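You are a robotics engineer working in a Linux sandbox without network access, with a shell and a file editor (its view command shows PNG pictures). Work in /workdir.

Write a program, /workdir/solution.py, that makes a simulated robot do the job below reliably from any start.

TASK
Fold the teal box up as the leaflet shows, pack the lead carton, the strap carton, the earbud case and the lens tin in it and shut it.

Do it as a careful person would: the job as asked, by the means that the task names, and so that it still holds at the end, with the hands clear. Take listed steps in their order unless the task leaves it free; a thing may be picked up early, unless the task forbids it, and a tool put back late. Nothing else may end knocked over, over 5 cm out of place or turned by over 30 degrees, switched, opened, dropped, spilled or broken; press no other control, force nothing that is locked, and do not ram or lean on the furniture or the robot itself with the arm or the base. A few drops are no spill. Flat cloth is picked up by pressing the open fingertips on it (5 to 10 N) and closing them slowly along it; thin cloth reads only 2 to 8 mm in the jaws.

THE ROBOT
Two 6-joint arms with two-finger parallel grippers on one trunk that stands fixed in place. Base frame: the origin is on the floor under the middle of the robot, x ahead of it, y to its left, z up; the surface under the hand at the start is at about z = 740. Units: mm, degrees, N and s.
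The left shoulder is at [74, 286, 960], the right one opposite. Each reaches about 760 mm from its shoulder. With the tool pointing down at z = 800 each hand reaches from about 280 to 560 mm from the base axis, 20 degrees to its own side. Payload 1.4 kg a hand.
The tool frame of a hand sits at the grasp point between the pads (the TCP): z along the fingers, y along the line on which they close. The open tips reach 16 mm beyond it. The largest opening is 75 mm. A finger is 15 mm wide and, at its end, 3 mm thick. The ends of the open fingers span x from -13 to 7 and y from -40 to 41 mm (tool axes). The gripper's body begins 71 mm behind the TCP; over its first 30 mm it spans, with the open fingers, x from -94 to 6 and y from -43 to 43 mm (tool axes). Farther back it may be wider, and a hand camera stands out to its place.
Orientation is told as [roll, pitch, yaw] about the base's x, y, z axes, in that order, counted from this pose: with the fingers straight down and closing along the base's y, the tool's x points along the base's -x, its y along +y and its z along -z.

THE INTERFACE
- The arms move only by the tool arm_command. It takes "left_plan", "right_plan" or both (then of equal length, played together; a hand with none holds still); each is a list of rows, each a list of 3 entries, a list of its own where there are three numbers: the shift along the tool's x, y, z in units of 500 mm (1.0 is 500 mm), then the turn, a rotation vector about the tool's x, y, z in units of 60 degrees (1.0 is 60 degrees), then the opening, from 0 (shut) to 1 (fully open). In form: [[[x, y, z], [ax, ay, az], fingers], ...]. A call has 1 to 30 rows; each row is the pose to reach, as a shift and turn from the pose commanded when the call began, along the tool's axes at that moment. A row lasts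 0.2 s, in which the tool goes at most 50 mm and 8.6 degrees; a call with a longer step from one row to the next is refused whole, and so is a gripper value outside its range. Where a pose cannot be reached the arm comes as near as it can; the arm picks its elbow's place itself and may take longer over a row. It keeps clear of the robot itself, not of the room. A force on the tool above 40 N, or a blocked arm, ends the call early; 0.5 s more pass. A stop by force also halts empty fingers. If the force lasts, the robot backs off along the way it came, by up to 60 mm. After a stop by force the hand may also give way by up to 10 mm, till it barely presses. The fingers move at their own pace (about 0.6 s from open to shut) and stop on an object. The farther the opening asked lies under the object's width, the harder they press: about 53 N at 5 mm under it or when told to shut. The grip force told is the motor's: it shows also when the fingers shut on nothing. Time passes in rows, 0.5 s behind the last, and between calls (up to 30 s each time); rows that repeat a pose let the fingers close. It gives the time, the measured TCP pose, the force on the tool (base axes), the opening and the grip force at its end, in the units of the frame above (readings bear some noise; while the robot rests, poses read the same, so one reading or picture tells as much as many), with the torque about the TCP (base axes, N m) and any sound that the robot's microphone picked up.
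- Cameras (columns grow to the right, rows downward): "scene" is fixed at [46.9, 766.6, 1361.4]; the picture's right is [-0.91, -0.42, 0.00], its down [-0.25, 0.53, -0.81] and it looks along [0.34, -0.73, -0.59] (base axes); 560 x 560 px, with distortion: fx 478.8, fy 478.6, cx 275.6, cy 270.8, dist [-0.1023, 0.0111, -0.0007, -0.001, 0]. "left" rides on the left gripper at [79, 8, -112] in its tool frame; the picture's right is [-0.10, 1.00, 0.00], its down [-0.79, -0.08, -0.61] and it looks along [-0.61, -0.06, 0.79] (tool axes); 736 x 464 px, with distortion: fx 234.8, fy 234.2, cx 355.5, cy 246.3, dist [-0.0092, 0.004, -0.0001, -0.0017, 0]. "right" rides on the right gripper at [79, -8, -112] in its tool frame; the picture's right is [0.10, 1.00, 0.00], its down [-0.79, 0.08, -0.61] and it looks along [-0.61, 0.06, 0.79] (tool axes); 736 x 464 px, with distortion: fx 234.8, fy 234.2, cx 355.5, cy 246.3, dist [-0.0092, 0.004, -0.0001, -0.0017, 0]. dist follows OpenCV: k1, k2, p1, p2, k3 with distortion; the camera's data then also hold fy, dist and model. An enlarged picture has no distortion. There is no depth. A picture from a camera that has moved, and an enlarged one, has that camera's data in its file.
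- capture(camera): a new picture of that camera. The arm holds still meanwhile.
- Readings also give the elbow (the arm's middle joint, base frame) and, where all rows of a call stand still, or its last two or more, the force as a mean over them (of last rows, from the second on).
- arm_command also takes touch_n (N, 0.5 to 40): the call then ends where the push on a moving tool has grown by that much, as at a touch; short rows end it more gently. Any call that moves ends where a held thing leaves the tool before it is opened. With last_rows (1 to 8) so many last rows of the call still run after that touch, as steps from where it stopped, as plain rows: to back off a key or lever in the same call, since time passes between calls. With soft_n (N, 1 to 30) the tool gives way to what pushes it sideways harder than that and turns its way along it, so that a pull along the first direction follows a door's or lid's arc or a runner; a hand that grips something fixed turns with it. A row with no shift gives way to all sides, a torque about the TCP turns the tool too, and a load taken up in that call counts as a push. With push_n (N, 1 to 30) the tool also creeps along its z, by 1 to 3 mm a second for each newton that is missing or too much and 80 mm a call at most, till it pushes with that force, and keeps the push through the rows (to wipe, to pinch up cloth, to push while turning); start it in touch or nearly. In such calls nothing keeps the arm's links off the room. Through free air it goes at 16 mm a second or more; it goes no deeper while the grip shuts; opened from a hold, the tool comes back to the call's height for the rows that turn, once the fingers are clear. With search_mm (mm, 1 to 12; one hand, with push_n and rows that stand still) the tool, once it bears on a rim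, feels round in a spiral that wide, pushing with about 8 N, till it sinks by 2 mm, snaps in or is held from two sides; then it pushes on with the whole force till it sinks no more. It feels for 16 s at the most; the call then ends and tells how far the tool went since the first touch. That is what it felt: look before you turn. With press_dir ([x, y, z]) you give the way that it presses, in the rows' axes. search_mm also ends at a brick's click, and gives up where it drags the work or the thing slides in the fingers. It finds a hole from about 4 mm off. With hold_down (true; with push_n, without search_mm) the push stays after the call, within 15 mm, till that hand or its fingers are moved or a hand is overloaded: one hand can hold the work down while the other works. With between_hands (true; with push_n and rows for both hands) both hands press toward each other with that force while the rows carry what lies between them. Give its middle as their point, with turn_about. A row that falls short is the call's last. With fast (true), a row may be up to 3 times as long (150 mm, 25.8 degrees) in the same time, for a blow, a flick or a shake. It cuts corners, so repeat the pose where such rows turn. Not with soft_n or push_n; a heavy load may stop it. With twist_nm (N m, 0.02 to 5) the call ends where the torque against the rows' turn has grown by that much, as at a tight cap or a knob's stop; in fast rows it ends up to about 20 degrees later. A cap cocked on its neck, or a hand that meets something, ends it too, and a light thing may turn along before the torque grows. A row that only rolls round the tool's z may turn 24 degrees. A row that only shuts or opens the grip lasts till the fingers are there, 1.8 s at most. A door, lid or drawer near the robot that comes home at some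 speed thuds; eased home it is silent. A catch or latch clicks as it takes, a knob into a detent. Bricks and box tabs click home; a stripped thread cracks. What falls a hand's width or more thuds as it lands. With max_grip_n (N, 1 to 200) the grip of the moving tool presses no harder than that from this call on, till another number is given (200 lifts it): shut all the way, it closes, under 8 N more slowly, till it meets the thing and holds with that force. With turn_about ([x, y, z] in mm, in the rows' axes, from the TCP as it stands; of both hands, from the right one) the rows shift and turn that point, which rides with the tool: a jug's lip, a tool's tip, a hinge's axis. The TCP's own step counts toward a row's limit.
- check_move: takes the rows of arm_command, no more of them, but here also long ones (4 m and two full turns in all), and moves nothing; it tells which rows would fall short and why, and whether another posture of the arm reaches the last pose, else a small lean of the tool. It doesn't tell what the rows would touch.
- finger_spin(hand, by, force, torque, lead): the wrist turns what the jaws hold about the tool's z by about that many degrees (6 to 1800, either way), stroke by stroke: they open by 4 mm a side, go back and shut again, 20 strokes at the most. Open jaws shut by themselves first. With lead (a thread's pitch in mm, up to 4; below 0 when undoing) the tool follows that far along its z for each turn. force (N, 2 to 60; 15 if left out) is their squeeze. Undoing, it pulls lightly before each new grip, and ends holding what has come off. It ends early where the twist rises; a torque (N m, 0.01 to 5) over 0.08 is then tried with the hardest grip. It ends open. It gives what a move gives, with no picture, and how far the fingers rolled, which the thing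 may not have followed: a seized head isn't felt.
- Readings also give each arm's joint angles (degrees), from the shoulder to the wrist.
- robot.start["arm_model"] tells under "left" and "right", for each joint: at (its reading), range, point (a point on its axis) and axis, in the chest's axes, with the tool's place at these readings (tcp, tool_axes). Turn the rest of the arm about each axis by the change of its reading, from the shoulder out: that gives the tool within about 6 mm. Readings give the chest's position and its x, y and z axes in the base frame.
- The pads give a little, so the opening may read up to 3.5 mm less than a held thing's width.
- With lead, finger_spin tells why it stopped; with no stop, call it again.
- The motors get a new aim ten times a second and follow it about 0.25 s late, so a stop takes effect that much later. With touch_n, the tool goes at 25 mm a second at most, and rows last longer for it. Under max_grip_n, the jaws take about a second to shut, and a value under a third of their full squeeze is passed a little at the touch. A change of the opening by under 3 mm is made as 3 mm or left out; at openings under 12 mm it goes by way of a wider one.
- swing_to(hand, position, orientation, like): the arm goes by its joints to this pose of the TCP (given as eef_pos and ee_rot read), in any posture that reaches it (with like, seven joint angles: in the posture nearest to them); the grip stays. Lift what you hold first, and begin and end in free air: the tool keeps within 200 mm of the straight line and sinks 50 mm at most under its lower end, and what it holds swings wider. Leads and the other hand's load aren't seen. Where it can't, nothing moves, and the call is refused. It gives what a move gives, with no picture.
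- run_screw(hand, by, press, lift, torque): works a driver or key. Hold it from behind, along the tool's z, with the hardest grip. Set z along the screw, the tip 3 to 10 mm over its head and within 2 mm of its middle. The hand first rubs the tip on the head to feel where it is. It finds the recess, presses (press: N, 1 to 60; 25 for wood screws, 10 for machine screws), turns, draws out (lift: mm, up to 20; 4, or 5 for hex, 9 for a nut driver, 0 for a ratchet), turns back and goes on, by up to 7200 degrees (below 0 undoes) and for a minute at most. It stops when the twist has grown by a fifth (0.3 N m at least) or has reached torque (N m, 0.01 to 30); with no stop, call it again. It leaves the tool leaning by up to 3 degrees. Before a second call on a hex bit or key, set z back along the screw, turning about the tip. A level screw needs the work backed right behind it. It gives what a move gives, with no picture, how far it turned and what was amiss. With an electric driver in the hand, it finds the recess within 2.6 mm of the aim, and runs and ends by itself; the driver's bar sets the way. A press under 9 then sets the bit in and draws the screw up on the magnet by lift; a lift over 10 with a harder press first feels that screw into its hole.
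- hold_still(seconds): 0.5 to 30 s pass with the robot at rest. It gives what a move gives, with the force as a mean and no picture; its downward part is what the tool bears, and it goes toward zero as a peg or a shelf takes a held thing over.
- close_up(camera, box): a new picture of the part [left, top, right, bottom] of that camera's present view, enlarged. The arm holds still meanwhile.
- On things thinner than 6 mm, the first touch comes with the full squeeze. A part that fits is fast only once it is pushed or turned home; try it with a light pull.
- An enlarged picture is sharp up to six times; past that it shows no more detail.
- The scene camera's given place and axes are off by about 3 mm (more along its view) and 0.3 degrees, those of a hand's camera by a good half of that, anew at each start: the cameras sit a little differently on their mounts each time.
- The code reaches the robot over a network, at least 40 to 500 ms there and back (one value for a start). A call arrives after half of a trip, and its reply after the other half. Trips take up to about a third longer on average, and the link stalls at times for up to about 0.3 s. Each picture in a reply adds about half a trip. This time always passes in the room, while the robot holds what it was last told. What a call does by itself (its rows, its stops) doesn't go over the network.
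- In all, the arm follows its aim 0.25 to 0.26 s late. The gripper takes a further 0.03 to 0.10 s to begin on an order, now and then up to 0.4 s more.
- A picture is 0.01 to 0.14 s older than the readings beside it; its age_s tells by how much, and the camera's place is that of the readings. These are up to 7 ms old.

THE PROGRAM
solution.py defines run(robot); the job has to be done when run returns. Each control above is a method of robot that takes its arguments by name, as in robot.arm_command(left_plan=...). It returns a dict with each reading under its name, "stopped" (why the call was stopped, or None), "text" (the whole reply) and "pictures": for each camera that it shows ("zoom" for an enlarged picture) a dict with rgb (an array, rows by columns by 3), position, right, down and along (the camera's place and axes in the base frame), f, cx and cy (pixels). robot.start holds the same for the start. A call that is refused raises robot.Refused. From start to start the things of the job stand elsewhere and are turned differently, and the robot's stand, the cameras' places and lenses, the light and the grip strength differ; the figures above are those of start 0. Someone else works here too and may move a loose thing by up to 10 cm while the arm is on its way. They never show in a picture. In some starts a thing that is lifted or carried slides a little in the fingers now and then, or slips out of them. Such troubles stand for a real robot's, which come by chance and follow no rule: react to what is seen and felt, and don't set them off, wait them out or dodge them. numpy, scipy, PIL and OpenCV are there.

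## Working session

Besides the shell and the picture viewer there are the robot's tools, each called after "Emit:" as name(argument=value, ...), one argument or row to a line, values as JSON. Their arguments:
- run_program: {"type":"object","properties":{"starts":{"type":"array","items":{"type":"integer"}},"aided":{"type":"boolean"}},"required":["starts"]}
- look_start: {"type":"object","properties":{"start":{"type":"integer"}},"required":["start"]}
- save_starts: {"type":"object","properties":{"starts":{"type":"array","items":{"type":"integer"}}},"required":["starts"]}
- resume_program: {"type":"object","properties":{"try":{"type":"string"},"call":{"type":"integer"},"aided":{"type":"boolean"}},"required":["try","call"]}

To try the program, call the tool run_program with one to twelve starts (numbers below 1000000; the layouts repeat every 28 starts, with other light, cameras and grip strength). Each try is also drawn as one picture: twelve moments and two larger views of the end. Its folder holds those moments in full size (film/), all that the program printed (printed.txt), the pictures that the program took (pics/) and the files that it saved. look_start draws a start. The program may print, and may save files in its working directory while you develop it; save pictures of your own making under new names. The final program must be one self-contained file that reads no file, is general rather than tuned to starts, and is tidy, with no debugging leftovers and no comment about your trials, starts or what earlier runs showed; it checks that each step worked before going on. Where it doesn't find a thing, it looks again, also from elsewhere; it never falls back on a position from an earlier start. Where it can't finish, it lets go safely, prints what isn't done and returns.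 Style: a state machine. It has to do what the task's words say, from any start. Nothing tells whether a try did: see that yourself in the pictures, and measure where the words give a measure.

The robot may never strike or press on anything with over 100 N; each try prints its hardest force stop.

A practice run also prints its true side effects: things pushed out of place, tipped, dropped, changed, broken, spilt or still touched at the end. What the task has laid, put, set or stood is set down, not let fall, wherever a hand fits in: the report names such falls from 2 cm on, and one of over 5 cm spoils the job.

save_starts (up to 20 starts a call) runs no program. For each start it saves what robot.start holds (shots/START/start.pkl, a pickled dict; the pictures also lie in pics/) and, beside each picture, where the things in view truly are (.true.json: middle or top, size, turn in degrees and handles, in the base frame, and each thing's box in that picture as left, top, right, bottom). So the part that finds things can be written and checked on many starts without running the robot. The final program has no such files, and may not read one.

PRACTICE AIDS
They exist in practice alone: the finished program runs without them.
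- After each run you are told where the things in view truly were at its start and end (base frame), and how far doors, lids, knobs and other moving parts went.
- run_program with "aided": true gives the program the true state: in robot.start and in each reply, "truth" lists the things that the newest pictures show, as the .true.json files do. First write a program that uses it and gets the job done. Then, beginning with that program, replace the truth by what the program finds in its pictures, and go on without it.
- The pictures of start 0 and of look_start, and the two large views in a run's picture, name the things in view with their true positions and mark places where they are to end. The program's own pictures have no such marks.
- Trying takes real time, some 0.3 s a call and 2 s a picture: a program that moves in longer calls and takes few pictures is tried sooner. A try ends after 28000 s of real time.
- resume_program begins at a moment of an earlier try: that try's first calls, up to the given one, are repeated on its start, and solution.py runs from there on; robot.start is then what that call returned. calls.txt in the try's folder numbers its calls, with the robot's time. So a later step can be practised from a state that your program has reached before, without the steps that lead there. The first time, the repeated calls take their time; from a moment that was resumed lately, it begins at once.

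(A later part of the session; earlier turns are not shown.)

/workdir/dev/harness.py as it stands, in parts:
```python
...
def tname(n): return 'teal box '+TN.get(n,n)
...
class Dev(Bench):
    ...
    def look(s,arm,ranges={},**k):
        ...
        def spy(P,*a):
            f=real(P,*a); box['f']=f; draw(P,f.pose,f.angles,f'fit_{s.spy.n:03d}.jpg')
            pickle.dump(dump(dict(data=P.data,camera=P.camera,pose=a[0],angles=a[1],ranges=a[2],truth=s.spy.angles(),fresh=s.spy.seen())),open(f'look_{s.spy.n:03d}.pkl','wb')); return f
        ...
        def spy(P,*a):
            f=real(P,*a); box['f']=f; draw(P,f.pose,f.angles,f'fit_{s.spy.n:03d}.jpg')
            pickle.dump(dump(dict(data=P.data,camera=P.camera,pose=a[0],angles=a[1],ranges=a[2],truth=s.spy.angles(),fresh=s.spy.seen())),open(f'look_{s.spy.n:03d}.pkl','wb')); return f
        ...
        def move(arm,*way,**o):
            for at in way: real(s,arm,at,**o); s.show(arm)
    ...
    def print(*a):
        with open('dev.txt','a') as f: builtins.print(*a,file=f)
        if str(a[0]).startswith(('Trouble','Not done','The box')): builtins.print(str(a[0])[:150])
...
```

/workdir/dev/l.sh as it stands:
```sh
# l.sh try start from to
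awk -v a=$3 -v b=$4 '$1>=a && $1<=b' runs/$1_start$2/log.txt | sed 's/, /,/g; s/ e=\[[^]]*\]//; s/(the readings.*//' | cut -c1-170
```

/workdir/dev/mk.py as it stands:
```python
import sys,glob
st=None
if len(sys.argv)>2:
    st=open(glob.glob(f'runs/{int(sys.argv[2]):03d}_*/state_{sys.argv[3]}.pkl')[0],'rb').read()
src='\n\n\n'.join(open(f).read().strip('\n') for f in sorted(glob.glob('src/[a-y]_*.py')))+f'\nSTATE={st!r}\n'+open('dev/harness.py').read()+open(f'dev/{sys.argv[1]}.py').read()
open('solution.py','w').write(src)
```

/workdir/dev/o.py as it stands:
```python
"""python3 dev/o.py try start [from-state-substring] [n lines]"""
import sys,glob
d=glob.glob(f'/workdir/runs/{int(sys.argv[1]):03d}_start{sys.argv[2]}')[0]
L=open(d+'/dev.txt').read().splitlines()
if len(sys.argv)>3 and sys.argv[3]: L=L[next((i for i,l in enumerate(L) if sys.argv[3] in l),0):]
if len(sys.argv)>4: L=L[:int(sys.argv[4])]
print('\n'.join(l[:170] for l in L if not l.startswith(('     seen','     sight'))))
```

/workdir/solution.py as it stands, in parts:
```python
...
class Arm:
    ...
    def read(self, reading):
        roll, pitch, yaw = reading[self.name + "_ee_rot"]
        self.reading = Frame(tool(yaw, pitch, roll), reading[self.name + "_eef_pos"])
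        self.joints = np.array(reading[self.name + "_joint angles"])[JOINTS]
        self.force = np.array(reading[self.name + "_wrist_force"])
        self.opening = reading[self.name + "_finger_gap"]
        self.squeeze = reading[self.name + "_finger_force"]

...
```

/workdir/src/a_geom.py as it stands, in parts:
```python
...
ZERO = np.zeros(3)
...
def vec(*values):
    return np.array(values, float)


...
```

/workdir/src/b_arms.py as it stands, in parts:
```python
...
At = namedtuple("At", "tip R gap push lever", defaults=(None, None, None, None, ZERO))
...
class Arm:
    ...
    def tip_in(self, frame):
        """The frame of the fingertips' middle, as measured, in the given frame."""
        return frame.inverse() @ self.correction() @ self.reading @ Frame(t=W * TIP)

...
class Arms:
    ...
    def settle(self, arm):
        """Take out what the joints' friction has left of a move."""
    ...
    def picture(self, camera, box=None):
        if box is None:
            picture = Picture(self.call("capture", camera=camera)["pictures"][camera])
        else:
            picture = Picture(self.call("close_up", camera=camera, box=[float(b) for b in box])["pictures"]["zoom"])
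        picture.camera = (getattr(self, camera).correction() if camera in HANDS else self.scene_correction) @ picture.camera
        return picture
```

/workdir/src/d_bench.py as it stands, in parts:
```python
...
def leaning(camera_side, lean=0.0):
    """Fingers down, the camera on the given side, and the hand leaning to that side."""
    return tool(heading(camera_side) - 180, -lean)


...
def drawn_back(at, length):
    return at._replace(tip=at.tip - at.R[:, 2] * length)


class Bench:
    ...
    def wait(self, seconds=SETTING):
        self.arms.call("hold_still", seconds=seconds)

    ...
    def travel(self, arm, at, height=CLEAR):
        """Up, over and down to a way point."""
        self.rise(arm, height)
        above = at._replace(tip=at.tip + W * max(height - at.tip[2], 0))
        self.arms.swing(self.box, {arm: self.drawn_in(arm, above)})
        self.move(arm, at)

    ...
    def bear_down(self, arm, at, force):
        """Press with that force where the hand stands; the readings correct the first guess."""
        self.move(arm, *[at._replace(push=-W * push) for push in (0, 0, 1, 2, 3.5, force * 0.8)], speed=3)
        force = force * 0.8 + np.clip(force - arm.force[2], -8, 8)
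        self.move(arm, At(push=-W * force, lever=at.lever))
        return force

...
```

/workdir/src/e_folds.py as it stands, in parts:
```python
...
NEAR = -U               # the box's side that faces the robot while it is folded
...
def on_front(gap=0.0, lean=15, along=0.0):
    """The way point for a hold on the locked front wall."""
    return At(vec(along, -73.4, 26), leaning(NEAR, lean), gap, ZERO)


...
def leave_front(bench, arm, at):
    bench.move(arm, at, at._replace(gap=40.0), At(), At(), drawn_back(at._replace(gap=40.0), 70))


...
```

```bash
cd /workdir; python3 dev/o.py 109 19 "fold the front" 55; echo ------; python3 dev/o.py 109 21 "fold the front" 85
```

```text
== fold the front wall [378] t=957
[393] S 0.91 [380  26] -6 err [ 1. 10.] 2  | off 
     squeeze 36 6 9.3 8.2 [ 0.  -1.5 22.1]
     rolled -8.0 0.1 [-10.5  -4.5  24.6]
[410] r 167 0.81 inner=-3 | true inner=-1
     squeeze 36 6 11.0 10.8 [ 0.4 -1.3 22.5]
     rolled -7.4 0.1 [-8.6 -5.1 24.2]
[428] r 156 0.81 inner=-1 | true inner=-1
     squeeze 36 6 9.3 9.2 [-1.  -0.9 21.4]
     rolled -9.7 0.0 [-6.4 -3.8 21.2]
[446] r 156 0.81 inner=-1 | true inner=1
     squeeze 36 6 11.4 8.5 [-0.1 -1.5 23.2]
     rolled -10.1 0.1 [-8.5 -5.3 23.6]
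[464] r 170 0.81 inner=6 | true inner=7
     squeeze 36 6 11.5 7.8 [ 0.  -0.4 21. ]
     rolled -9.7 0.1 [-9.9 -5.2 23.5]
[482] r 164 0.79 inner=10 | true inner=10
     front 110 16
     taken 10.4 4.4 50.9 [-2.4 -3.5  3.8]
[507] S 0.92 [393  22] -10 err [ 2. 10.] 2 front=37 inner=36 | off 
== lock the front wall [507] t=1271
[522] S 0.91 [385  26] -6 err [ 2. 11.] 2  | off 
Trouble in 'lock the front wall': a move ended early: stopped in row 3 (right hand): the held thing left the tool; the commanded pose is now the measured one.
[547] S 0.87 [386  25] -6 err [ 1. 10.] 2 front=42 inner=57 | off 
== lock the front wall [547] t=1371
Trouble in 'lock the front wall': a move ended early: stopped in row 3 (right hand): the held thing left the tool; the commanded pose is now the measured one.
[572] S 0.89 [387  25] -6 err [ 1. 10.] 2 front=43 inner=62 | off 
== lock the front wall [572] t=1449
     pinched 8.2
     press 14 [-61.  -73.   21.4] [-1.8 -0.6 20.9] 12.7 2
[598] S 0.86 [387  24] -6 err [2. 9.] 2 front=86 inner=96 | off 
== crease the back wall [598] t=1533
[613] S 0.81 [384  17] -6 err [1. 9.] 2 back=34 | off 
view 1 the right hand cannot reach the place
   true front=90 top=76 inner=103 back=34
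== raise the back wall [617] t=1606
[641] S 0.83 [417 -45] 0 err [2. 6.] 2 back=42 lid=10 | off 
   true front=90 top=74 inner=105 back=43 lid=8
== fold the near wing [648] t=1694
     left wing 15.1 152.0 -15.0
     twisted 2.1 -1.2
[675] S 0.68 [499 -62] 14 err [4. 7.] 3 back=39 LW=98 | off 
   true front=90 top=73 inner=106 back=43 lid=6 LW=89
== fold the far wing [682] t=1789
     right wing 0.1 152.0 -15.0
     twisted 2.1 0.7
[714] S 0.64 [452 -73] 30 err [ 15. -12.] 3 back=35 RW=55 | off 
------
== fold the front wall [327] t=856
[343] S 0.98 [384  29] -6 err [-3. 11.] 0  | off 
     squeeze 36 6 9.3 9.3 [-0.3 -2.2 22.6]
     rolled -10.1 0.1 [-9.4 -4.6 23.5]
[360] r 191 0.86 inner=-1 | true inner=-1
     squeeze 36 0 8.8 5.6 [-0.9 -0.6 23.2]
     rolled -8.4 5.1 [-3.6 -3.3 22.3]
[378] r 205 0.85 inner=5 | true inner=13
     squeeze 36 0 5.8 9.7 [-0.4 -0.7 21.2]
     rolled -9.5 0.1 [-7.6 -5.7 22.4]
[396] r 210 0.86 inner=9 | true inner=17
     front 110 8
     taken 9.8 3.2 49.6 [ 0.3 -2.9  3. ]
[421] S 0.96 [384  24] -6 err [-3. 12.] 0 front=39 inner=32 | off 
== lock the front wall [421] t=1095
Trouble in 'lock the front wall': a move ended early: stopped in row 3 (right hand): the held thing left the tool; the commanded pose is now the measured one.
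[447] S 0.96 [386  24] -6 err [-3. 11.] 0 front=45 inner=58 | off 
== lock the front wall [447] t=1170
     pinched 8.3
     press 14 [-62.2 -74.3  25.6] [-0.8 -0.4 22.8] 12.7 2
[474] S 0.95 [386  24] -6 err [-3. 11.] 0 front=86 inner=94 | off 
== crease the back wall [474] t=1258
[489] S 0.85 [387  16] -5 err [-2. 10.] 0 back=32 | off 
view 1 the right hand cannot reach the place
   true front=90 top=76 inner=103 back=33
== raise the back wall [493] t=1334
[517] S 0.87 [417 -44] 1 err [-3.  9.] 1 back=45 lid=2 | off 
   true front=90 top=75 inner=104 back=43 lid=4
== fold the near wing [524] t=1426
     left wing 15.2 152.0 -15.0
     twisted 2.0 -0.7
[551] S 0.82 [502 -62] 14 err [-2.  9.] 1 back=44 LW=98 | off 
   true front=90 top=74 inner=105 back=42 lid=4 LW=90
== fold the far wing [558] t=1523
     right wing 0.3 152.0 -15.0
     twisted 2.0 0.9
[586] S 0.93 [442 -35] 32 err [-3.  9.] 0 back=39 RW=94 | off 
   true front=90 top=72 inner=106 back=40 lid=4 LW=90
== fold the flap [593] t=1622
[618] S 0.52 [413 -87] -2 err [ -4. -11.] 1 back=24 flap=74 | off 
   true front=52 top=46 inner=72 back=34 lid=4 LW=90
== pack the things [625] t=1714
Trouble in 'pack the things': a move ended early: stopped in row 2 (right hand): the force on the tool passed its limit at 41 N (the readings are from after the stop); th
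[641] S 0.71 [415 -55] -2 err [-3. 11.] 1  | off 
== pack the things [641] t=1742
     picked 44.7 26.0
     picked 34.6 29.1
     picked 37.5 29.3
     picked 44.4 29.3
[758] S 0.75 [414 -65] -2 err [-3. 10.] 1  | off 
== lock the front wall [758] t=1970
[773] S 0.79 [380  25] -8 err [-3.  9.] 0  | off 
[782] r 110 0.54  | true front=41 top=46 inner=72 back=32 LS=90 LFE=88 LBE=87 RS=88 RFE=84 RBE=83 [377  25 741] -8.0 
     pinched 0.0
     press 14 [-73.2 -87.6  58.3] [ 9.5 -4.9 28.5] 12.5 0
     press 20 [-78.3 -91.   54.7] [11.5 -8.  32.6] 12.6 0
     press 24 [-81.5 -93.2  53.9] [13.4 -7.6 33.9] 12.6 0
     press 27 [-84.2 -96.8  52.9] [11.8 -8.4 35.8] 12.3 0
```

```bash
cd /workdir; sh dev/l.sh 109 24 657 692; echo; sh dev/l.sh 109 21 593 618; echo; sh dev/l.sh 109 19 682 714
```

```text
657 r n=21 p=[252.2,-125.7,1583.0] r=[179.9,-41.7,-137.3] F=[-0.8,-1.6,-1.9] g=0.0,40.6 q=[ 42 -17  60  -1  90   1]  
659 r n=23 p=[392.8,-261.6,1006.3] r=[-0.9,-18.6,5.6] F=[0.5,0.6,2.1] g=75.0,0.1 q=[ 7  6 92 64 91  1]  
660 r n=1 p=[390.2,-262.4,1006.0] r=[-1.0,-17.9,5.5] F=[-0.7,-0.3,0.4] g=75.0,0.2 q=[ 7  6 92 64 92  2]  
662 r n=22 p=[260.8,-118.7,1574.4] r=[-178.2,-43.7,-139.7] F=[0.0,-1.3,-1.0] g=75.0,0.0 q=[ 42 -16  60   0  89  -1]  
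663 r n=28 p=[512.5,-133.2,879.7] r=[-0.4,-18.8,11.1] F=[-0.5,0.0,0.7] g=40.0,0.2 q=[21 42 69 50 93  9]  
664 r n=2 p=[510.2,-134.1,855.1] r=[-0.7,-18.1,11.1] F=[-0.2,-0.5,1.8] g=40.0,0.1 q=[21 44 73 46 94  9]  
666 r n=5 p=[531.1,-124.9,785.8] r=[0.2,-19.0,11.9] F=[-4.4,-1.5,0.2] g=40.0,0.0 q=[20 53 72 36 93  8]  
667 r n=2 p=[535.5,-127.2,787.6] r=[-0.1,-19.7,11.9] F=[-4.8,-1.7,1.0] g=40.0,0.0 q=[20 53 72 36 93  8]  
668 r n=4 p=[535.9,-127.1,787.7] r=[-0.3,-19.8,12.0] F=[-2.4,-0.9,0.4] g=8.6,52.9 q=[20 53 72 36 93  8]  
669 r n=6 p=[498.5,-86.7,788.9] r=[-0.8,-19.6,30.0] F=[4.5,1.3,0.1] g=8.6,53.2 q=[26 49 79 32 90 -4]  
670 r n=2 p=[496.3,-86.0,788.7] r=[-0.8,-19.5,30.6] F=[5.1,1.5,0.9] g=8.6,52.7 q=[26 48 80 32 89 -4]  
671 r n=2 p=[494.7,-86.2,786.2] r=[-0.7,-19.2,30.6] F=[2.0,0.1,7.4] g=8.6,53.0 q=[26 49 80 32 89 -4]  
672 l n=29 p=[452.5,275.1,965.5] r=[-40.8,8.6,23.6] F=[-0.2,0.4,2.0] g=44.0,0.1 q=[-14  34  75  71  48  13]  
673 l n=7 p=[462.7,201.0,884.6] r=[-41.9,9.6,22.7] F=[-1.1,0.2,1.1] g=44.0,0.0 q=[-4 37 90 45 48 26]  
674 l n=2 p=[465.3,200.3,882.9] r=[-42.2,9.0,23.2] F=[4.1,0.6,0.0] g=44.0,0.1 q=[-4 37 91 44 48 26]  
675 l n=4 p=[465.1,200.3,883.0] r=[-42.2,9.0,23.2] F=[1.1,0.0,-0.2] g=2.0,53.0 q=[-4 37 91 44 48 26]  
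676 l n=30 p=[421.2,143.0,899.6] r=[27.9,-18.1,-99.8] F=[2.8,-1.6,-0.7] g=2.0,53.2 q=[ 26   6 122  19  82 -67]  
677 l n=5 p=[410.9,145.5,895.6] r=[35.8,-9.0,-115.2] F=[4.4,-1.4,-1.2] g=2.0,53.6 q=[ 28   1 133   9  84 -83]  
679 l n=16 p=[448.6,151.3,903.8] r=[-1.2,-27.4,-55.0] F=[-3.0,-0.4,-1.6] g=2.0,53.1 q=[ 17  22  97  40  73 -35]  
680 l n=3 p=[448.2,151.5,903.9] r=[-1.5,-27.3,-54.6] F=[-2.2,1.2,-0.5] g=30.0,0.0 q=[ 17  22  97  40  73 -34]  
681 l n=3 p=[440.7,168.3,952.7] r=[-0.5,-27.8,-55.4] F=[0.0,-1.4,-1.9] g=30.0,0.1 q=[ 15  16  93  49  72 -37]  
682 l n=3 p=[428.8,188.9,1008.4] r=[0.0,-27.8,-55.4] F=[0.9,-0.4,-1.8] g=30.0,0.1 q=[ 13  13  85  61  72 -39]  
683 l n=22 p=[261.6,122.5,1575.9] r=[179.6,-43.9,138.5] F=[-0.2,0.1,-0.8] g=30.0,0.0 q=[ 40 -16  59   1  89   1]  
684 r n=9 p=[477.8,-95.8,851.7] r=[-0.3,-18.9,31.0] F=[-0.1,0.2,-1.1] g=39.6,0.5 q=[26 39 81 41 89 -5]  
685 r n=3 p=[478.1,-95.9,878.1] r=[-0.4,-18.8,31.0] F=[-0.2,1.3,-1.0] g=39.6,0.0 q=[26 38 77 46 89 -5]  
686 r n=28 p=[257.3,-123.2,1580.4] r=[179.3,-43.0,-137.8] F=[0.0,-0.8,-1.0] g=39.6,0.0 q=[ 42 -16  59   0  91   0]  
689 l n=23 p=[351.5,147.6,1006.9] r=[-3.8,-18.8,-23.2] F=[-0.8,0.0,0.9] g=75.0,0.1 q=[26  5 94 63 87  2]  
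690 l n=1 p=[349.2,149.0,1006.3] r=[-3.8,-18.2,-23.2] F=[-0.8,0.6,0.6] g=75.0,0.0 q=[26  5 94 64 87  2]  
692 l n=22 p=[260.8,122.6,1577.0] r=[178.9,-43.6,139.9] F=[1.3,0.2,-1.6] g=75.0,0.0 q=[ 42 -16  59   0  90  -1]  

593 r n=23 p=[256.5,-123.0,1579.1] r=[-179.9,-42.9,-138.0] F=[1.3,-1.3,0.0] g=0.0,38.7 q=[ 42 -16  60   0  90   0]  
595 r n=29 p=[461.4,-114.0,872.4] r=[-0.6,-13.7,36.8] F=[0.1,0.5,0.5] g=40.0,0.0 q=[ 25  38  78  51  88 -11]  
596 r n=2 p=[460.9,-114.3,846.5] r=[-0.6,-13.4,36.8] F=[-0.4,0.5,2.0] g=40.0,0.1 q=[ 25  39  81  46  88 -11]  
598 r n=5 p=[476.1,-103.4,779.8] r=[-0.4,-14.1,36.9] F=[-4.5,-2.3,-0.4] g=40.0,0.0 q=[ 26  49  81  36  88 -11]  
599 r n=4 p=[480.0,-101.8,780.9] r=[-0.5,-15.0,36.8] F=[-2.5,-1.4,0.6] g=8.5,50.0 q=[ 25  49  81  36  88 -11]  
600 r n=9 p=[420.0,-118.4,780.8] r=[-1.5,-15.0,5.6] F=[3.5,0.9,1.6] g=8.5,49.6 q=[ 27  38 101  28  97  21]  
601 r n=2 p=[418.6,-118.5,780.7] r=[-1.5,-14.9,3.6] F=[2.2,0.7,-0.4] g=8.5,49.8 q=[ 27  37 102  28  97  23]  
602 r n=2 p=[417.4,-118.9,779.9] r=[-1.6,-14.7,3.7] F=[4.3,2.0,6.6] g=8.5,50.0 q=[ 28  37 102  28  97  23]  
603 l n=28 p=[376.7,283.1,974.1] r=[-47.8,-11.0,16.1] F=[0.2,0.2,1.1] g=44.0,0.0 q=[-20  10 106  56  42  -5]  
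604 l n=7 p=[411.2,208.2,905.1] r=[-48.2,-10.6,16.4] F=[0.2,0.9,1.1] g=44.0,0.1 q=[ -6  16 117  26  45  15]  
605 l n=2 p=[417.0,209.0,904.6] r=[-48.5,-12.1,17.1] F=[0.1,-0.1,3.0] g=44.0,0.1 q=[ -6  16 118  23  45  16]  
606 l n=4 p=[416.9,209.0,904.4] r=[-48.5,-12.1,17.0] F=[-0.3,0.5,0.6] g=2.1,49.2 q=[ -6  16 118  23  45  16]  
607 l n=18 p=[417.6,182.5,858.4] r=[40.5,-17.6,-12.6] F=[-3.0,3.3,0.9] g=2.1,49.8 q=[ 34  37  92  53 134  28]  
609 l n=6 p=[414.5,176.2,911.1] r=[11.2,-20.4,-1.9] F=[4.5,-1.3,1.6] g=2.1,50.1 q=[ 25  20  98  48 108  23]  
610 l n=3 p=[414.6,173.2,909.9] r=[10.2,-20.3,-1.8] F=[3.0,-2.1,0.1] g=36.1,0.0 q=[ 25  19  98  48 107  22]  
611 l n=2 p=[405.4,166.9,950.1] r=[9.6,-21.6,-0.6] F=[0.4,0.6,-2.1] g=36.1,0.0 q=[ 26  16  93  55 108  25]  
612 l n=8 p=[372.1,253.9,973.8] r=[-35.4,-14.5,14.6] F=[0.5,-1.0,1.8] g=36.1,0.0 q=[-10   2 110  50  56   6]  
613 l n=26 p=[260.6,121.3,1574.2] r=[179.7,-43.6,138.4] F=[0.3,2.2,-0.9] g=36.1,0.2 q=[ 41 -17  61   0  89   0]  
614 r n=9 p=[401.8,-118.7,849.1] r=[-1.7,-15.1,4.4] F=[0.0,-1.4,-1.9] g=39.6,0.4 q=[ 29  27 100  39  98  24]  
615 r n=3 p=[400.3,-119.7,874.3] r=[-2.0,-14.7,4.4] F=[-0.2,-0.5,-1.1] g=39.5,0.5 q=[29 25 97 45 98 24]  
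616 r n=22 p=[256.4,-123.4,1579.2] r=[-179.9,-42.6,-137.8] F=[0.0,-2.2,-1.3] g=39.5,0.1 q=[ 42 -17  60  -1  89   0]  

682 r n=21 p=[254.1,-125.3,1581.7] r=[-180.0,-42.3,-138.3] F=[-0.2,-1.8,-1.5] g=0.0,39.3 q=[ 42 -17  59   0  90   0]  
684 r n=30 p=[503.6,-150.4,895.8] r=[-0.6,-16.5,12.2] F=[0.0,0.4,0.9] g=40.1,0.1 q=[19 40 68 55 93  6]  
685 r n=1 p=[495.5,-159.2,879.1] r=[-1.2,-12.6,11.4] F=[-1.0,-0.2,1.5] g=40.1,0.1 q=[18 43 68 57 93  7]  
686 r n=2 p=[492.6,-159.9,850.6] r=[-1.2,-11.6,11.4] F=[-0.2,0.7,0.6] g=40.1,0.1 q=[18 44 72 52 93  7]  
688 r n=5 p=[509.3,-153.0,780.4] r=[-1.0,-12.3,10.5] F=[-5.2,-2.1,0.1] g=40.1,0.0 q=[18 53 72 42 93  8]  
689 r n=2 p=[513.4,-148.6,780.1] r=[0.3,-13.1,10.4] F=[-5.3,-1.6,0.3] g=40.1,0.1 q=[18 53 72 42 92  8]  
690 r n=4 p=[513.8,-148.3,780.1] r=[0.4,-13.2,10.4] F=[-5.4,-1.6,1.2] g=8.6,50.5 q=[18 53 72 41 91  8]  
691 r n=6 p=[478.8,-109.9,780.9] r=[0.6,-13.3,28.6] F=[5.1,2.3,0.2] g=8.6,51.5 q=[24 49 80 38 88 -4]  
692 r n=2 p=[478.3,-109.7,780.5] r=[0.7,-13.2,28.8] F=[-2.5,-1.0,0.7] g=8.6,51.4 q=[24 49 80 38 88 -4]  
693 r n=2 p=[477.3,-110.4,779.4] r=[0.6,-12.9,28.9] F=[-0.6,-1.4,9.7] g=8.6,50.7 q=[24 49 80 38 88 -4]  
694 l n=29 p=[436.9,266.6,955.8] r=[-42.3,9.2,20.7] F=[-2.3,-1.4,0.6] g=44.1,0.0 q=[-13  32  80  70  47  10]  
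695 l n=7 p=[449.0,188.5,878.0] r=[-43.3,9.3,20.1] F=[-0.4,0.8,2.1] g=44.1,0.1 q=[-2 36 94 42 46 24]  
696 l n=2 p=[455.0,190.1,878.3] r=[-43.6,8.5,20.6] F=[-3.0,-0.7,0.5] g=44.1,0.1 q=[-3 36 94 42 46 25]  
697 l n=4 p=[454.7,190.8,877.6] r=[-43.2,8.5,20.7] F=[-2.1,0.6,0.9] g=2.1,51.0 q=[-3 36 94 42 47 25]  
698 l n=30 p=[408.1,137.7,900.0] r=[30.3,-17.9,-103.5] F=[2.9,-1.2,2.0] g=2.1,51.4 q=[ 28   3 127  16  82 -68]  
699 l n=5 p=[397.3,140.9,894.5] r=[38.2,-7.9,-118.6] F=[0.6,0.6,2.8] g=2.1,50.6 q=[ 29  -2 138   5  84 -84]  
701 l n=16 p=[434.9,146.1,901.8] r=[1.1,-28.7,-59.9] F=[-3.7,1.0,-1.5] g=2.1,51.3 q=[ 19  18 103  36  73 -37]  
702 l n=3 p=[433.0,146.2,901.6] r=[0.2,-28.4,-58.6] F=[-4.3,0.4,-0.1] g=30.0,0.2 q=[ 19  18 103  37  72 -36]  
703 l n=3 p=[422.7,164.7,947.9] r=[0.9,-28.6,-59.4] F=[-0.8,-0.5,-2.3] g=30.0,0.1 q=[ 17  12  99  46  72 -39]  
704 l n=3 p=[410.7,188.1,1003.7] r=[1.2,-28.9,-59.4] F=[0.2,-1.1,-2.5] g=30.0,0.0 q=[ 13   8  92  58  70 -42]  
705 l n=20 p=[261.3,117.0,1571.7] r=[179.3,-43.8,138.5] F=[0.2,1.5,-0.8] g=30.0,0.1 q=[ 42 -17  62  -1  90  -1]  
706 r n=9 p=[462.9,-118.3,846.0] r=[1.3,-12.4,29.4] F=[-1.3,0.5,-1.8] g=39.5,0.1 q=[24 40 80 48 88 -5]  
707 r n=3 p=[461.8,-119.7,873.9] r=[1.3,-12.5,29.4] F=[-0.6,-0.3,-1.0] g=39.5,0.1 q=[24 38 76 53 88 -6]  
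708 r n=28 p=[259.4,-120.8,1576.3] r=[178.6,-43.5,-136.1] F=[0.9,-0.4,-1.1] g=39.5,0.2 q=[ 42 -16  60   0  90   2]  
711 l n=23 p=[338.8,143.8,1009.7] r=[-1.6,-18.0,-27.7] F=[-0.3,0.5,0.8] g=74.5,0.2 q=[28  4 94 65 89  1]  
712 l n=1 p=[337.5,144.7,1009.6] r=[-1.6,-17.6,-27.6] F=[-0.5,-0.1,0.2] g=74.5,0.1 q=[28  4 94 65 89  1]  
714 l n=22 p=[261.4,120.2,1576.2] r=[-179.8,-43.8,138.4] F=[-0.4,1.8,-1.7] g=74.5,0.0 q=[ 42 -16  59   0  91   0]  
```

```bash
cd /workdir; for s in 24 19 21 42 43 50 39; do echo == $s; grep -n "heard\|sound" runs/109_start$s/log.txt | sed 's/ n=.*e=\[[^]]*\]//' | cut -c1-200 | head -12; done; ls runs/109_start24 | head -30; ls runs/109_start24/pics | sed -n '1,5p'; ls runs/109_start24/pics | wc -l
```

```text
== 24
431:553 r  ['heard: click, click']
== 19
459:591 r  ['heard: click, click']
== 21
362:466 r  ['heard: click, click']
== 42
355:465 r  ['heard: click, click']
== 43
389:507 r  ['heard: click, click']
== 50
461:605 r  ['heard: click, click']
== 39
371:477 r  ['heard: click, click']
calls.txt
dev.txt
film
film.png
fit_004.jpg
fit_030.jpg
fit_032.jpg
fit_034.jpg
fit_126.jpg
fit_134.jpg
fit_138.jpg
fit_146.jpg
fit_149.jpg
fit_163.jpg
fit_167.jpg
fit_184.jpg
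fit_192.jpg
fit_203.jpg
fit_206.jpg
fit_220.jpg
fit_224.jpg
fit_239.jpg
fit_247.jpg
fit_258.jpg
fit_261.jpg
fit_268.jpg
fit_283.jpg
fit_291.jpg
fit_298.jpg
fit_314.jpg
000_left.json
000_left.png
000_right.json
000_right.png
000_scene.json
372
```

```bash
cd /workdir; for s in 42 43 50 39; do echo == $s; python3 dev/o.py 109 $s "lock the front" | grep -v "picked" | cut -c1-120 | head -42; done
```

```text
== 42
== lock the front wall [441] t=1216
     pinched 8.3
     press 14 [-63.7 -74.2  20. ] [-3.  -1.3 16.6] 12.5 0
     press 20 [-64.2 -75.4  16.4] [ 1.   0.5 22.5] 12.6 2
[474] S 0.87 [398  26] -7 err [ 1. -6.] -1 front=93 inner=104 | off 
== crease the back wall [474] t=1319
[493] S 0.87 [396  21] -7 err [ 1. -4.] -1 back=33 | off 
view 1 the right hand cannot reach the place
   true front=90 top=79 inner=100 back=32
== raise the back wall [497] t=1409
[525] S 0.79 [421 -40] 0 err [ 0. -4.] -2 back=44 lid=5 | off 
   true front=90 top=78 inner=101 back=42 lid=7
== fold the near wing [532] t=1515
     left wing 15.1 152.0 -15.0
     twisted 1.9 -1.2
[563] S 0.82 [499 -62] 13 err [-1. -4.] -1 back=43 LW=91 | off 
   true front=90 top=76 inner=103 back=43 lid=7 LW=90
== fold the far wing [570] t=1628
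     right wing -0.7 152.0 -15.0
     twisted 1.9 0.5
[602] S 0.89 [442 -33] 32 err [-0. -5.] -1 back=40 RW=89 | off 
   true front=90 top=75 inner=104 back=41 lid=8 LW=90
== fold the flap [609] t=1742
[639] S 0.77 [422 -41] -1 err [ 1. -4.] -1 back=33 flap=59 | off 
   true front=90 top=74 inner=105 back=33 lid=8 flap=59 LW=90
== pack the things [646] t=1850
     rake strap carton 0 [60.  0. 20.] [-129.6 -102.2    0. ]
     rake earbud case 0 [ 30. -90.   0.] [-218.5  -53.8    0. ]
     rake earbud case 0 [50.  0. 20.] [-174.  -165.2    0. ]
[799] S 0.76 [422 -41] -1 err [ 1. -4.] -1  | off 
== shut the lid [799] t=2184
[813] r 72 0.64 lid=41 flap=76 | true lid=51 flap=58
[815] r 81 0.82 lid=60 flap=55 | true lid=58 flap=58
[817] r 136 0.96 lid=60 flap=62 | true lid=60 flap=58
[819] r 140 0.86 lid=64 flap=63 | true lid=64 flap=58
[825] r 120 0.99 lid=85 flap=80 | true lid=86 flap=92
Trouble in 'shut the lid': a move ended early: stopped in row 5 (left hand): the held thing left the tool; the commanded
[839] S 0.83 [424 -41] -1 err [ 1. -4.] -2 back=87 lid=99 flap=68 | off 
   true front=90 top=74 inner=105 back=88 lid=95 flap=85 LW=89
The box is folded, packed and shut.
== end [846] t=2338
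== 43
== lock the front wall [485] t=1189
     pinched 10.4
     press 14 [-65.5 -74.   22.5] [-1.2 -0.7 18.2] 13.3 0
     press 20 [-65.5 -73.9  19. ] [-0.6 -0.8 23.7] 12.6 2
[515] S 0.77 [383  32] -6 err [-6. 11.] 0 front=88 inner=100 | off 
== crease the back wall [515] t=1275
[530] S 0.80 [381  25] -5 err [-6. 10.] 0 back=33 | off 
view 1 the right hand cannot reach the place
   true front=90 top=79 inner=100 back=33
== raise the back wall [534] t=1346
[558] S 0.77 [421 -39] 0 err [-6.  9.] 0 back=44 lid=7 | off 
   true front=90 top=77 inner=102 back=43 lid=8
== fold the near wing [565] t=1434
     left wing 15.1 152.0 -15.0
     twisted 1.8 -0.9
[592] S 0.87 [501 -59] 13 err [-7.  9.] 0 back=44 LW=93 | off 
   true front=90 top=75 inner=104 back=43 lid=7 LW=89
== fold the far wing [599] t=1527
     right wing 0.7 152.0 -15.0
     twisted 1.8 0.9
[626] S 0.78 [443 -35] 32 err [-6.  8.] 1 back=40 RW=98 | off 
   true front=90 top=74 inner=105 back=40 lid=8 LW=89
== fold the flap [633] t=1620
[659] S 0.77 [421 -39] -1 err [-6.  9.] 0 back=34 flap=66 | off 
   true front=90 top=73 inner=106 back=34 lid=8 flap=58 LW=89
== pack the things [666] t=1708
[786] S 0.77 [421 -37] 0 err [-6.  9.] 0  | off 
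== shut the lid [786] t=1920
[800] r 57 0.49 lid=49 flap=74 | true front=90 top=73 inner=106 back=90 lid=53 flap=58 LFE=90 LBE=90 RFE=90 RBE=90 [435 
Trouble in 'shut the lid': the right hand does not see the box as expected.
[819] S 0.93 [417 -37] 3 err [-4. 17.] 0 back=56 lid=19 flap=64 | off 
   true front=90 top=73 inner=106 back=48 lid=28 flap=58 LW=89
== shut the lid [826] t=2084
[839] r 65 0.81 lid=58 flap=58 | true lid=55 flap=58
[841] r 116 0.94 lid=62 flap=59 | true lid=60 flap=58
[847] r 118 0.95 lid=81 flap=80 | true lid=81 flap=93
[857] S 0.85 [416 -44] 3 err [-6.  9.] 0 back=92 lid=100 flap=84 | off 
   true front=90 top=72 inner=106 back=88 lid=95 flap=85 LW=89 RW=89
The box is folded, packed and shut.
== end [864] t=2208
== 50
== lock the front wall [497] t=1164
     pinched 0.0
     press 14 [-70.1 -67.8  63.5] [ 9.5 -3.  30.2] 12.6 0
     press 20 [-73.5 -70.1  61.7] [12.2 -1.3 34.6] 12.6 0
Trouble in 'lock the front wall': a move ended early: stopped in row 4 (right hand): the arm was blocked (hand on someth
[531] S 0.91 [383  17] -7 err [-4.  9.] 1 front=47 inner=37 | off 
== lock the front wall [531] t=1250
     pinched 21.3
Trouble in 'lock the front wall': a move ended early: stopped in row 7 (right hand): the force on the tool passed its li
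[561] S 0.87 [389  18] -5 err [-4. 10.] 1 front=29 inner=113 | off 
== fold the front wall [561] t=1335
     front 110 16
     taken 14 0.0 41.4 [ 1.2  0.3 -1.1]
Trouble in 'fold the front wall': the right hand has not got the card between its pads.
[584] S 0.95 [389  19] -5 err [-3.  9.] 1 front=44 inner=71 | off 
== lock the front wall [584] t=1401
     pinched 8.0
     press 14 [-62.2 -74.6  24.7] [-1.8 -1.  21.6] 13.3 0
     press 20 [-63.6 -77.   22.3] [-1.8 -1.8 25.4] 12.6 2
[613] S 0.78 [390  18] -5 err [-3. 10.] 1 front=87 inner=102 | off 
== crease the back wall [613] t=1478
[628] S 0.84 [388   8] -5 err [-4.  9.] 1 back=33 | off 
view 1 the right hand cannot reach the place
   true front=90 top=79 inner=100 back=33
== raise the back wall [632] t=1547
[655] S 0.81 [421 -41] 0 err [-4.  8.] 1 back=45 lid=6 | off 
   true front=90 top=78 inner=101 back=43 lid=10
== fold the near wing [662] t=1630
     left wing 15.2 152.0 -15.0
     twisted 2.1 -0.5
[689] S 0.80 [500 -62] 13 err [-5.  7.] 1 back=41 LW=84 | off 
   true front=90 top=77 inner=102 back=42 lid=9 LW=89
== fold the far wing [696] t=1720
     right wing 1.4 152.0 -15.0
     twisted 1.8 0.4
[723] S 0.78 [441 -38] 32 err [-5.  7.] 1 back=42 RW=91 | off 
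   true front=90 top=75 inner=104 back=41 lid=10 LW=89
== fold the flap [730] t=1812
[756] S 0.75 [421 -43] -1 err [-3.  8.] 1 back=32 flap=58 | off 
   true front=90 top=74 inner=105 back=32 lid=10 flap=58 LW=88
== pack the things [763] t=1897
[883] S 0.74 [420 -46] -2 err [-4.  9.] 0  | off 
== 39
== lock the front wall [455] t=1174
     pinched 8.1
     press 14 [-63.6 -74.9  26.2] [-2.2 -1.3 21. ] 12.4 0
     press 20 [-65.2 -76.7  23.5] [-1.1 -0.5 25.3] 12.7 2
[485] S 0.89 [387  21] -6 err [-5.  8.] -1 front=87 inner=96 | off 
== crease the back wall [485] t=1261
[500] S 0.81 [388  17] -5 err [-6.  7.] -1 back=32 | off 
view 1 the right hand cannot reach the place
   true front=90 top=78 inner=101 back=32
== raise the back wall [504] t=1335
[528] S 0.74 [417 -42] 0 err [-5.  4.] -1 back=43 lid=12 | off 
   true front=90 top=77 inner=102 back=44 lid=11
== fold the near wing [535] t=1425
     left wing 15.2 152.0 -15.0
     twisted 1.9 -1.0
[562] S 0.85 [502 -63] 14 err [-3.  3.] 0 back=45 LW=90 | off 
   true front=90 top=76 inner=103 back=44 lid=10 LW=89
== fold the far wing [569] t=1522
     right wing 0.9 152.0 -15.0
     twisted 1.9 0.5
[596] S 0.80 [442 -36] 33 err [-4.  3.] -1 back=43 RW=92 | off 
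   true front=90 top=75 inner=104 back=43 lid=11 LW=89
== fold the flap [603] t=1621
[628] S 0.76 [422 -39] -1 err [-5.  7.] -1 back=34 flap=62 | off 
   true front=90 top=73 inner=106 back=34 lid=11 flap=56 LW=89
== pack the things [635] t=1711
     rake lead carton 0 [50.  0. 20.] [-145.1 -209.7    0. ]
[775] S 0.78 [422 -42] -1 err [-5.  7.] 0  | off 
== shut the lid [775] t=1985
[789] r 89 0.78 lid=55 flap=60 | true lid=53 flap=56
[791] r 66 0.65 lid=58 flap=58 | true lid=59 flap=56
[793] r 130 0.82 lid=66 flap=59 | true lid=65 flap=56
[799] r 123 1.00 lid=82 flap=80 | true lid=84 flap=93
Trouble in 'shut the lid': a move ended early: stopped in row 5 (left hand): the held thing left the tool; the commanded
[813] S 0.79 [422 -44] 0 err [-5.  7.] 0 back=92 lid=92 flap=14 | off 
   true front=90 top=72 inner=106 back=88 lid=95 flap=85 LW=89
The box is folded, packed and shut.
== end [820] t=2127
```

```bash
cd /workdir; cat dev/full.py dev/part.py dev/e54.py; cat dev/ed.py; cat > dev/e55.py <<'E'
def run(robot):
    global SHOWN
    SHOWN=['front','top','inner']
    G=Dev(robot); arm=G.right
    def top(say):
        G.arms.picture('right'); t=G.spy.fresh
        print(G.spy.n,say,[t.get(tname(n),{}).get('now') for n in SHOWN],arm.tip_in(G.box).t,arm.force,arm.opening,G.arms.clicks)
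    G.travel(arm,drawn_back(on_front(0.0),70)); G.look(arm); top('start')
    def press(F):
        at=At(vec(0,-73.0,57),leaning(NEAR,15),0.0)
        G.move(arm,at._replace(tip=at.tip+W*25),At(),At(),at._replace(tip=at.tip+W*10)); G.arms.settle(arm)
        G.bear_down(arm,at,F); G.move(arm,At(),At(),At()); top(f'pressing {F}')
        G.move(arm,At(push=ZERO),drawn_back(on_front(0.0),70)); top('pressed')
    for F in (10,16,22): press(F)
    for grip in (200,200,200,15,15,15):
        at=on_front()
        G.move(arm,drawn_back(at._replace(gap=40.0),45),at._replace(gap=40.0)); G.arms.settle(arm)
        G.move(arm,*[at]*8,max_grip_n=grip); top(f'gripped {grip}')
        G.move(arm,At(push=-W*10)); G.wait(5); top('pushed')
        leave_front(G,arm,at); top('left')
    press(22)
E
python3 dev/mk.py e55 109 593 && ls runs/109_start21/state_593.pkl; ls runs/109_*/state_593.pkl
```

```text
def run(robot): full(robot)
def run(robot): full(robot,last='turn the far back ear in')
def on_wall(bench,gap=0.,back=0.,lean=15,u=-20):
    R=leaning(bench.near,lean); return At(vec(u,-73.4,26)-R[:,2]*back,R,gap,ZERO)
def take_wall(G,arm,lean=15,u=-20):
    G.travel(arm,on_wall(G,40.,70,lean,u)); G.look(arm); G.move(arm,on_wall(G,40.,45,lean,u),on_wall(G,40.,0,lean,u)); G.arms.settle(arm); G.move(arm,*[At(gap=0.)]*4); G.box_touched=True; G.show(arm)
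def behind_lid(G,b,l,d,e,F=0.,off=0.,lean=0):
    fr=panel_frames(WORLD,{**G.angles,'back':b,'lid':l})['lid']; n=fr.R[:,2]
    return At(fr(vec(0,129.7+d,0))-n*(3+off),turn(U,e-90)@leaning(G.near,lean),0.,n*F)
def present(G,arm,x,y,yaw,lean=15):
    G.carry(arm,on_wall(G,lean=lean,u=0),Frame.on_table(x,y,yaw)); G.move(arm,At(push=-W*10))
def run(robot):
    G=Dev(robot); R=G.right; L=G.left; b0=G.angles['back']
    Rs=turn(U,90-28)@leaning(G.near,15)
    def on_flap(th,ph,F=0.,off=0.,r=33):
        fr=panel_frames(WORLD,{**G.angles,'back':88,'lid':th,'flap':ph})['flap']; n=fr.R[:,2]
        return At(fr(vec(0,272.6+r,0))-n*(off+2),Rs,0.,V*F)
    def saddle(th,N,F=0.,off=0.,d=50,gap=72.):
        fr=panel_frames(WORLD,{**G.angles,'back':90,'lid':th})['lid']; n=fr.R[:,2]
        top=fr(vec(0,129.7+d,0)); e=np.degrees(np.arcsin((79+off-top[1])/gap))
        a=finger(top,turn(U,e-90)@leaning(G.near,30),-V,gap,n*N-V*F)
        return a._replace(lever=a.lever*(N-F)/max(N+F,1e-6))
    def bl(*x,down=0,**k):
        a=behind_lid(G,*x,lean=30,**k); return a._replace(push=a.push-W*down)
    told=63
    for k in range(3):
        t0=G.angles['lid']
        if abs(t0-65)<3: break
        told+=(65-t0)*.9; G.move(L,saddle(told,1.8,.5,2),speed=3); G.angles['lid']=65; G.box_touched=True; G.look(R,{'lid':(50,80),'flap':(40,70)})
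    G.mark(); p0=G.angles['flap']; t0=G.angles['lid']; r=28
    G.move(R,on_flap(t0,p0,off=10,r=r)); G.arms.settle(R); G.peek('facing',R)
    for w in ([(t0,p0,0),(t0+.5,72,1.5)],[(t0+1,88,3)],[(68,104,4.5)],[(73,104,4.5)],[(78,102,4.5)]):
        G.arms.move(G.box,{L:[saddle(t+told-t0,1.8+.3*(t-68)*(t>68),.5+F*.7,2) for t,p,F in w],R:[on_flap(t,p,F,r=r) for t,p,F in w]},speed=3); G.show(L); G.show(R); G.peek(str(np.round(w[-1])),R); G.mark()
    G.zoom(p=(0,-40,50),size=240)
    G.arms.move(G.box,{L:[saddle(85+told-t0,8,1,2)],R:[At(G.tip(R)+vec(0,-30,25),push=ZERO)]},speed=6); G.peek('right off',R); G.mark()
    G.move(L,saddle(90+told-t0,14,1,2),speed=4); G.peek(f'{G.arms.clicks}',R)
    G.mark(); G.arms.call('hold_still',seconds=6)
    G.move(L,At(push=ZERO),At(G.tip(L)+vec(0,40,50))); G.rise(L,200); G.arms.call('hold_still',seconds=2); G.peek('free',R); G.arms.call('hold_still',seconds=20); G.zoom(p=(0,0,50),size=300)
SHOWN=('back','lid','flap')
def sub(p,*pairs):
    p='/workdir/'+p; s=open(p).read()
    for a,b in pairs:
        assert a in s,(p,a)
        s=s.replace(a,b)
    open(p,'w').write(s)
def cut(p,a,b,new):
    p='/workdir/'+p; s=open(p).read(); i=s.index(a); j=s.index(b,i+1) if b else len(s)
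    open(p,'w').write(s[:i]+new+s[j:])
runs/109_start21/state_593.pkl
runs/109_start21/state_593.pkl
```

Emit:
resume_program(
  try="109_start21",
  call=593,
  aided=true,
)

```text
start 21: the program ran to its end; ended at 1788 s after 90 calls; force stops 0; side effects: none; picture: runs/110_start21/film.png
truly, at the start (base frame, mm): teal box middle [425.0, 74.0, 742.0], turned -12.0 degrees; lead carton middle [290.0, -280.0, 750.0], turned 10.0 degrees; teal box inside top [426.0, 76.0, 743.0], turned -12.0 degrees; strap carton middle [261.0, -156.0, 748.0], turned -124.0 degrees; earbud case middle [482.0, -197.0, 750.0], turned -115.0 degrees; lens tin middle [395.0, -191.0, 749.0], turned 164.0 degrees; teal box left side middle [305.0, 98.0, 742.0], turned to -0.0 degrees (shut 90.0, open 0.0); teal box left front ear middle [284.0, -2.0, 742.0], turned to -0.0 degrees (shut 90.0, open 0.0); teal box inner wall middle [393.0, -85.0, 742.0], turned to 0.0 degrees (shut 90.0, open 0.0); teal box left back ear middle [325.0, 199.0, 742.0], turned to -0.0 degrees (shut 90.0, open 0.0); small yellow plug middle [457.0, -461.0, 744.0], turned -90.0 degrees; teal box wall top middle [399.0, -57.0, 742.0], turned to -0.0 degrees (shut 90.0, open 0.0); teal box front wall middle [405.0, -27.0, 742.0], turned to 0.0 degrees (shut 90.0, open 0.0); yellow lead middle [337.0, -485.0, 742.0]; large yellow plug middle [458.0, -509.0, 744.0], turned -90.0 degrees; teal box back wall middle [446.0, 175.0, 742.0], turned to -0.1 degrees (shut 90.0, open 0.0)
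truly, at the end (base frame, mm): teal box middle [426.0, 32.0, 741.0], turned 27.0 degrees; lead carton middle [290.0, -280.0, 750.0], turned 10.0 degrees; teal box inside top [425.0, 33.0, 743.0], turned 27.0 degrees; strap carton middle [373.0, -258.0, 748.0], turned 179.0 degrees; earbud case middle [368.0, -323.0, 750.0], turned 180.0 degrees; lens tin middle [288.0, -363.0, 749.0], turned -105.0 degrees; teal box inner wall middle [481.0, -78.0, 782.0], turned to 62.4 degrees (shut 90.0, open 0.0); teal box wall top middle [485.0, -85.0, 756.0], turned to 37.6 degrees (shut 90.0, open 0.0); teal box left front ear middle [400.0, -67.0, 768.0], turned to 83.9 degrees (shut 90.0, open 0.0); teal box front wall middle [472.0, -60.0, 747.0], turned to 12.3 degrees (shut 90.0, open 0.0); teal box right front ear middle [522.0, -8.0, 769.0], turned to 78.2 degrees (shut 90.0, open 0.0); teal box left side middle [339.0, -12.0, 768.0], turned to 89.4 degrees (shut 90.0, open 0.0); teal box right side middle [512.0, 76.0, 768.0], turned to 88.9 degrees (shut 90.0, open 0.0); teal box left back ear middle [332.0, 68.0, 768.0], turned to 86.8 degrees (shut 90.0, open 0.0); teal box right back ear middle [452.0, 130.0, 769.0], turned to 84.8 degrees (shut 90.0, open 0.0); teal box back wall middle [381.0, 119.0, 758.0], turned to 37.8 degrees (shut 90.0, open 0.0)
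truly, parts that move: teal box left side turns from 90 (shut) to 0 (open) degrees: -0 at the start, -0 to 150 on the way, 89.4 at the end; teal box left front ear turns from 90 (shut) to 0 (open) degrees: -0 at the start, -33.8 to 148.9 on the way, 83.9 at the end; teal box inner wall turns from 90 (shut) to 0 (open) degrees: 0 at the start, -1.4 to 124 on the way, 62.4 at the end; teal box left back ear turns from 90 (shut) to 0 (open) degrees: -0 at the start, -34.2 to 148.8 on the way, 86.8 at the end; teal box wall top turns from 90 (shut) to 0 (open) degrees: -0 at the start, -0.2 to 80.3 on the way, 37.6 at the end; teal box front wall turns from 90 (shut) to 0 (open) degrees: 0 at the start, -1.2 to 90.7 on the way, 12.3 at the end; teal box back wall turns from 90 (shut) to 0 (open) degrees: -0.1 at the start, -2.8 to 90.5 on the way, 37.8 at the end; teal box right front ear turns from 90 (shut) to 0 (open) degrees: -0 at the start, -37.9 to 134.3 on the way, 78.2 at the end
597 start [89.7, 72.5, 106.4] [-19.1 -74.6  91.7] [ 0.1 -0.4  0.4] 0.0 2
603 pressing 10 [89.8, 72.5, 106.4] [  1.1 -73.8  57.6] [ 0.6  0.7 10.4] 0.0 2
605 pressed [89.8, 72.5, 106.4] [-15.2 -74.7  94.2] [ 3.9  1.9 -0.9] 0.0 2
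611 pressing 16 [89.8, 72.5, 106.4] [  0.3 -73.4  56.9] [-0.5 -0.7 16.3] 0.0 2
613 pressed [89.8, 72.5, 106.4] [-15.1 -74.9  93. ] [ 3.4  2.2 -0.3] 0.0 2
619 pressing 22 [89.8, 72.5, 106.4] [ -0.4 -73.1  56.3] [-1.9 -0.4 20.9] 0.0 2
621 pressed [89.8, 72.5, 106.4] [-16.6 -74.6  93.2] [3.7 3.  0.2] 0.0 2
625 gripped 200 [89.9, 72.4, 107.8] [  4.9 -71.7  28.2] [-3.  -1.1  0.4] 8.5 2
628 pushed [89.9, 72.3, 107.8] [  4.  -71.7  26.6] [-2.  -1.4 11.5] 8.5 2
630 left [71.1, 45.9, 71.9] [-16.5 -70.5  92.6] [-0.7 -0.5 -1.4] 39.6 2
634 gripped 200 [58.5, 46.0, 74.1] [ 24.1 -71.3  57.1] [ 0.2 -1.1 14.4] 0.0 2
637 pushed [58.6, 46.0, 74.2] [ 23.2 -71.4  55.6] [-3.9 -1.5 22.3] 0.0 2
639 left [52.0, 45.8, 72.6] [-16.4 -79.2  92. ] [ 0.1 -0.5 -0.7] 40.0 2
643 gripped 200 [53.7, 40.6, 80.7] [ 12.  -65.5  57.7] [-0.9  1.3 15.5] 0.0 2
646 pushed [54.4, 40.5, 80.7] [ 11.4 -64.7  56.2] [-2.8 -0.2 24.8] 0.0 2
648 left [52.0, 41.3, 72.6] [-15.5 -77.1  94.4] [ 0.2  0.3 -2. ] 40.0 2
652 gripped 15 [53.3, 38.7, 82.8] [  0.3 -62.1  57.5] [-5.2 -2.1 17.4] 10.9 2
655 pushed [54.1, 38.6, 82.8] [  3.3 -61.9  56.2] [-5.5 -1.  24.8] 0.0 2
657 left [51.9, 41.0, 72.6] [-13.4 -74.9  96.4] [ 1.7  1.8 -0.9] 40.0 2
661 gripped 15 [0.3, 33.7, 56.3] [  6.2 -75.   28.4] [-0.2 -0.8  2.4] 12.5 2
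664 pushed [-0.2, 22.0, 68.4] [  5.2 -73.6  25.6] [-1.1 -1.5 12.8] 2.7 2
666 left [12.8, 35.0, 63.7] [-15.8 -72.7  92.4] [-0.2  0.4 -0.8] 39.6 2
670 gripped 15 [10.0, 30.0, 50.5] [  6.  -75.3  28.5] [-2.7 -1.8  0.9] 2.7 2
673 pushed [-0.1, 30.7, 60.1] [  3.1 -74.6  17.3] [1.2 0.3 8.9] 2.7 2
675 left [12.3, 35.0, 60.2] [-18.8 -75.4  92.4] [ 0.3 -0.2 -1.9] 39.6 2
681 pressing 22 [12.3, 37.6, 62.4] [-47.6 -64.9   1.2] [ 1.1 -0.2 10.8] 0.0 2
683 pressed [12.3, 37.6, 62.4] [-16.8 -72.4  92.5] [ 4.1  2.3 -1.2] 0.0 2
```

```bash
cd /workdir; cat > dev/mk.py <<'E'
import sys,glob
st=None
if len(sys.argv)>2:
    t,s=sys.argv[2].split(':')
    st=open(f'runs/{int(t):03d}_start{s}/state_{sys.argv[3]}.pkl','rb').read()
src='\n\n\n'.join(open(f).read().strip('\n') for f in sorted(glob.glob('src/[a-y]_*.py')))+f'\nSTATE={st!r}\n'+open('dev/harness.py').read()+open(f'dev/{sys.argv[1]}.py').read()
open('solution.py','w').write(src)
E
cat > dev/e55.py <<'E'
def run(robot):
    global SHOWN
    SHOWN=['front','top','inner']
    G=Dev(robot); arm=G.right
    def top(say):
        G.arms.picture('right'); t=G.spy.fresh
        print(G.spy.n,say,[t.get(tname(n),{}).get('now') for n in SHOWN],arm.tip_in(G.box).t,arm.force,arm.opening,G.arms.clicks)
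    G.travel(arm,drawn_back(on_front(0.0),70)); G.look(arm); top('start')
    R=leaning(NEAR,-25); along=NEAR*65
    def astride_wall(v, height, gap, push, lever=ZERO): return At(along + vec(0, v, height), R, gap, -W * push, lever)
    def press(*Fs):
        G.travel(arm, astride_wall(-73.4, 90, 36.0, 0)); G.look(arm)
        G.move(arm, astride_wall(-73.4, 26, 36.0, 0), speed=10); G.move(arm,*[At(gap=16.)]*3)
        for F in Fs:
            G.move(arm, *[astride_wall(-73.4, 15, 16.0, F, R @ vec(-85, 0, -87))] * 4, speed=3); G.wait(3); top(f'pressing {F}')
        G.move(arm, astride_wall(-73.4, 22, 16.0, 0), At(gap=26.0), At(), astride_wall(-73.4, 90, 26.0, 0)); top('pressed')
    def cycle(grip):
        at=on_front()
        G.travel(arm,drawn_back(at._replace(gap=40.0),70))
        G.move(arm,drawn_back(at._replace(gap=40.0),45),at._replace(gap=40.0)); G.arms.settle(arm)
        G.move(arm,*[at]*8,max_grip_n=grip); top(f'gripped {grip}')
        G.move(arm,At(push=-W*10)); G.wait(5); top('pushed')
        leave_front(G,arm,at); top('left')
    for g in (10,15,25,200): cycle(g)
    press(20,25,29)
    for g in (15,200): cycle(g)
    press(29)
E
python3 dev/mk.py e55 109:21 474
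```

```text
(no output)
```

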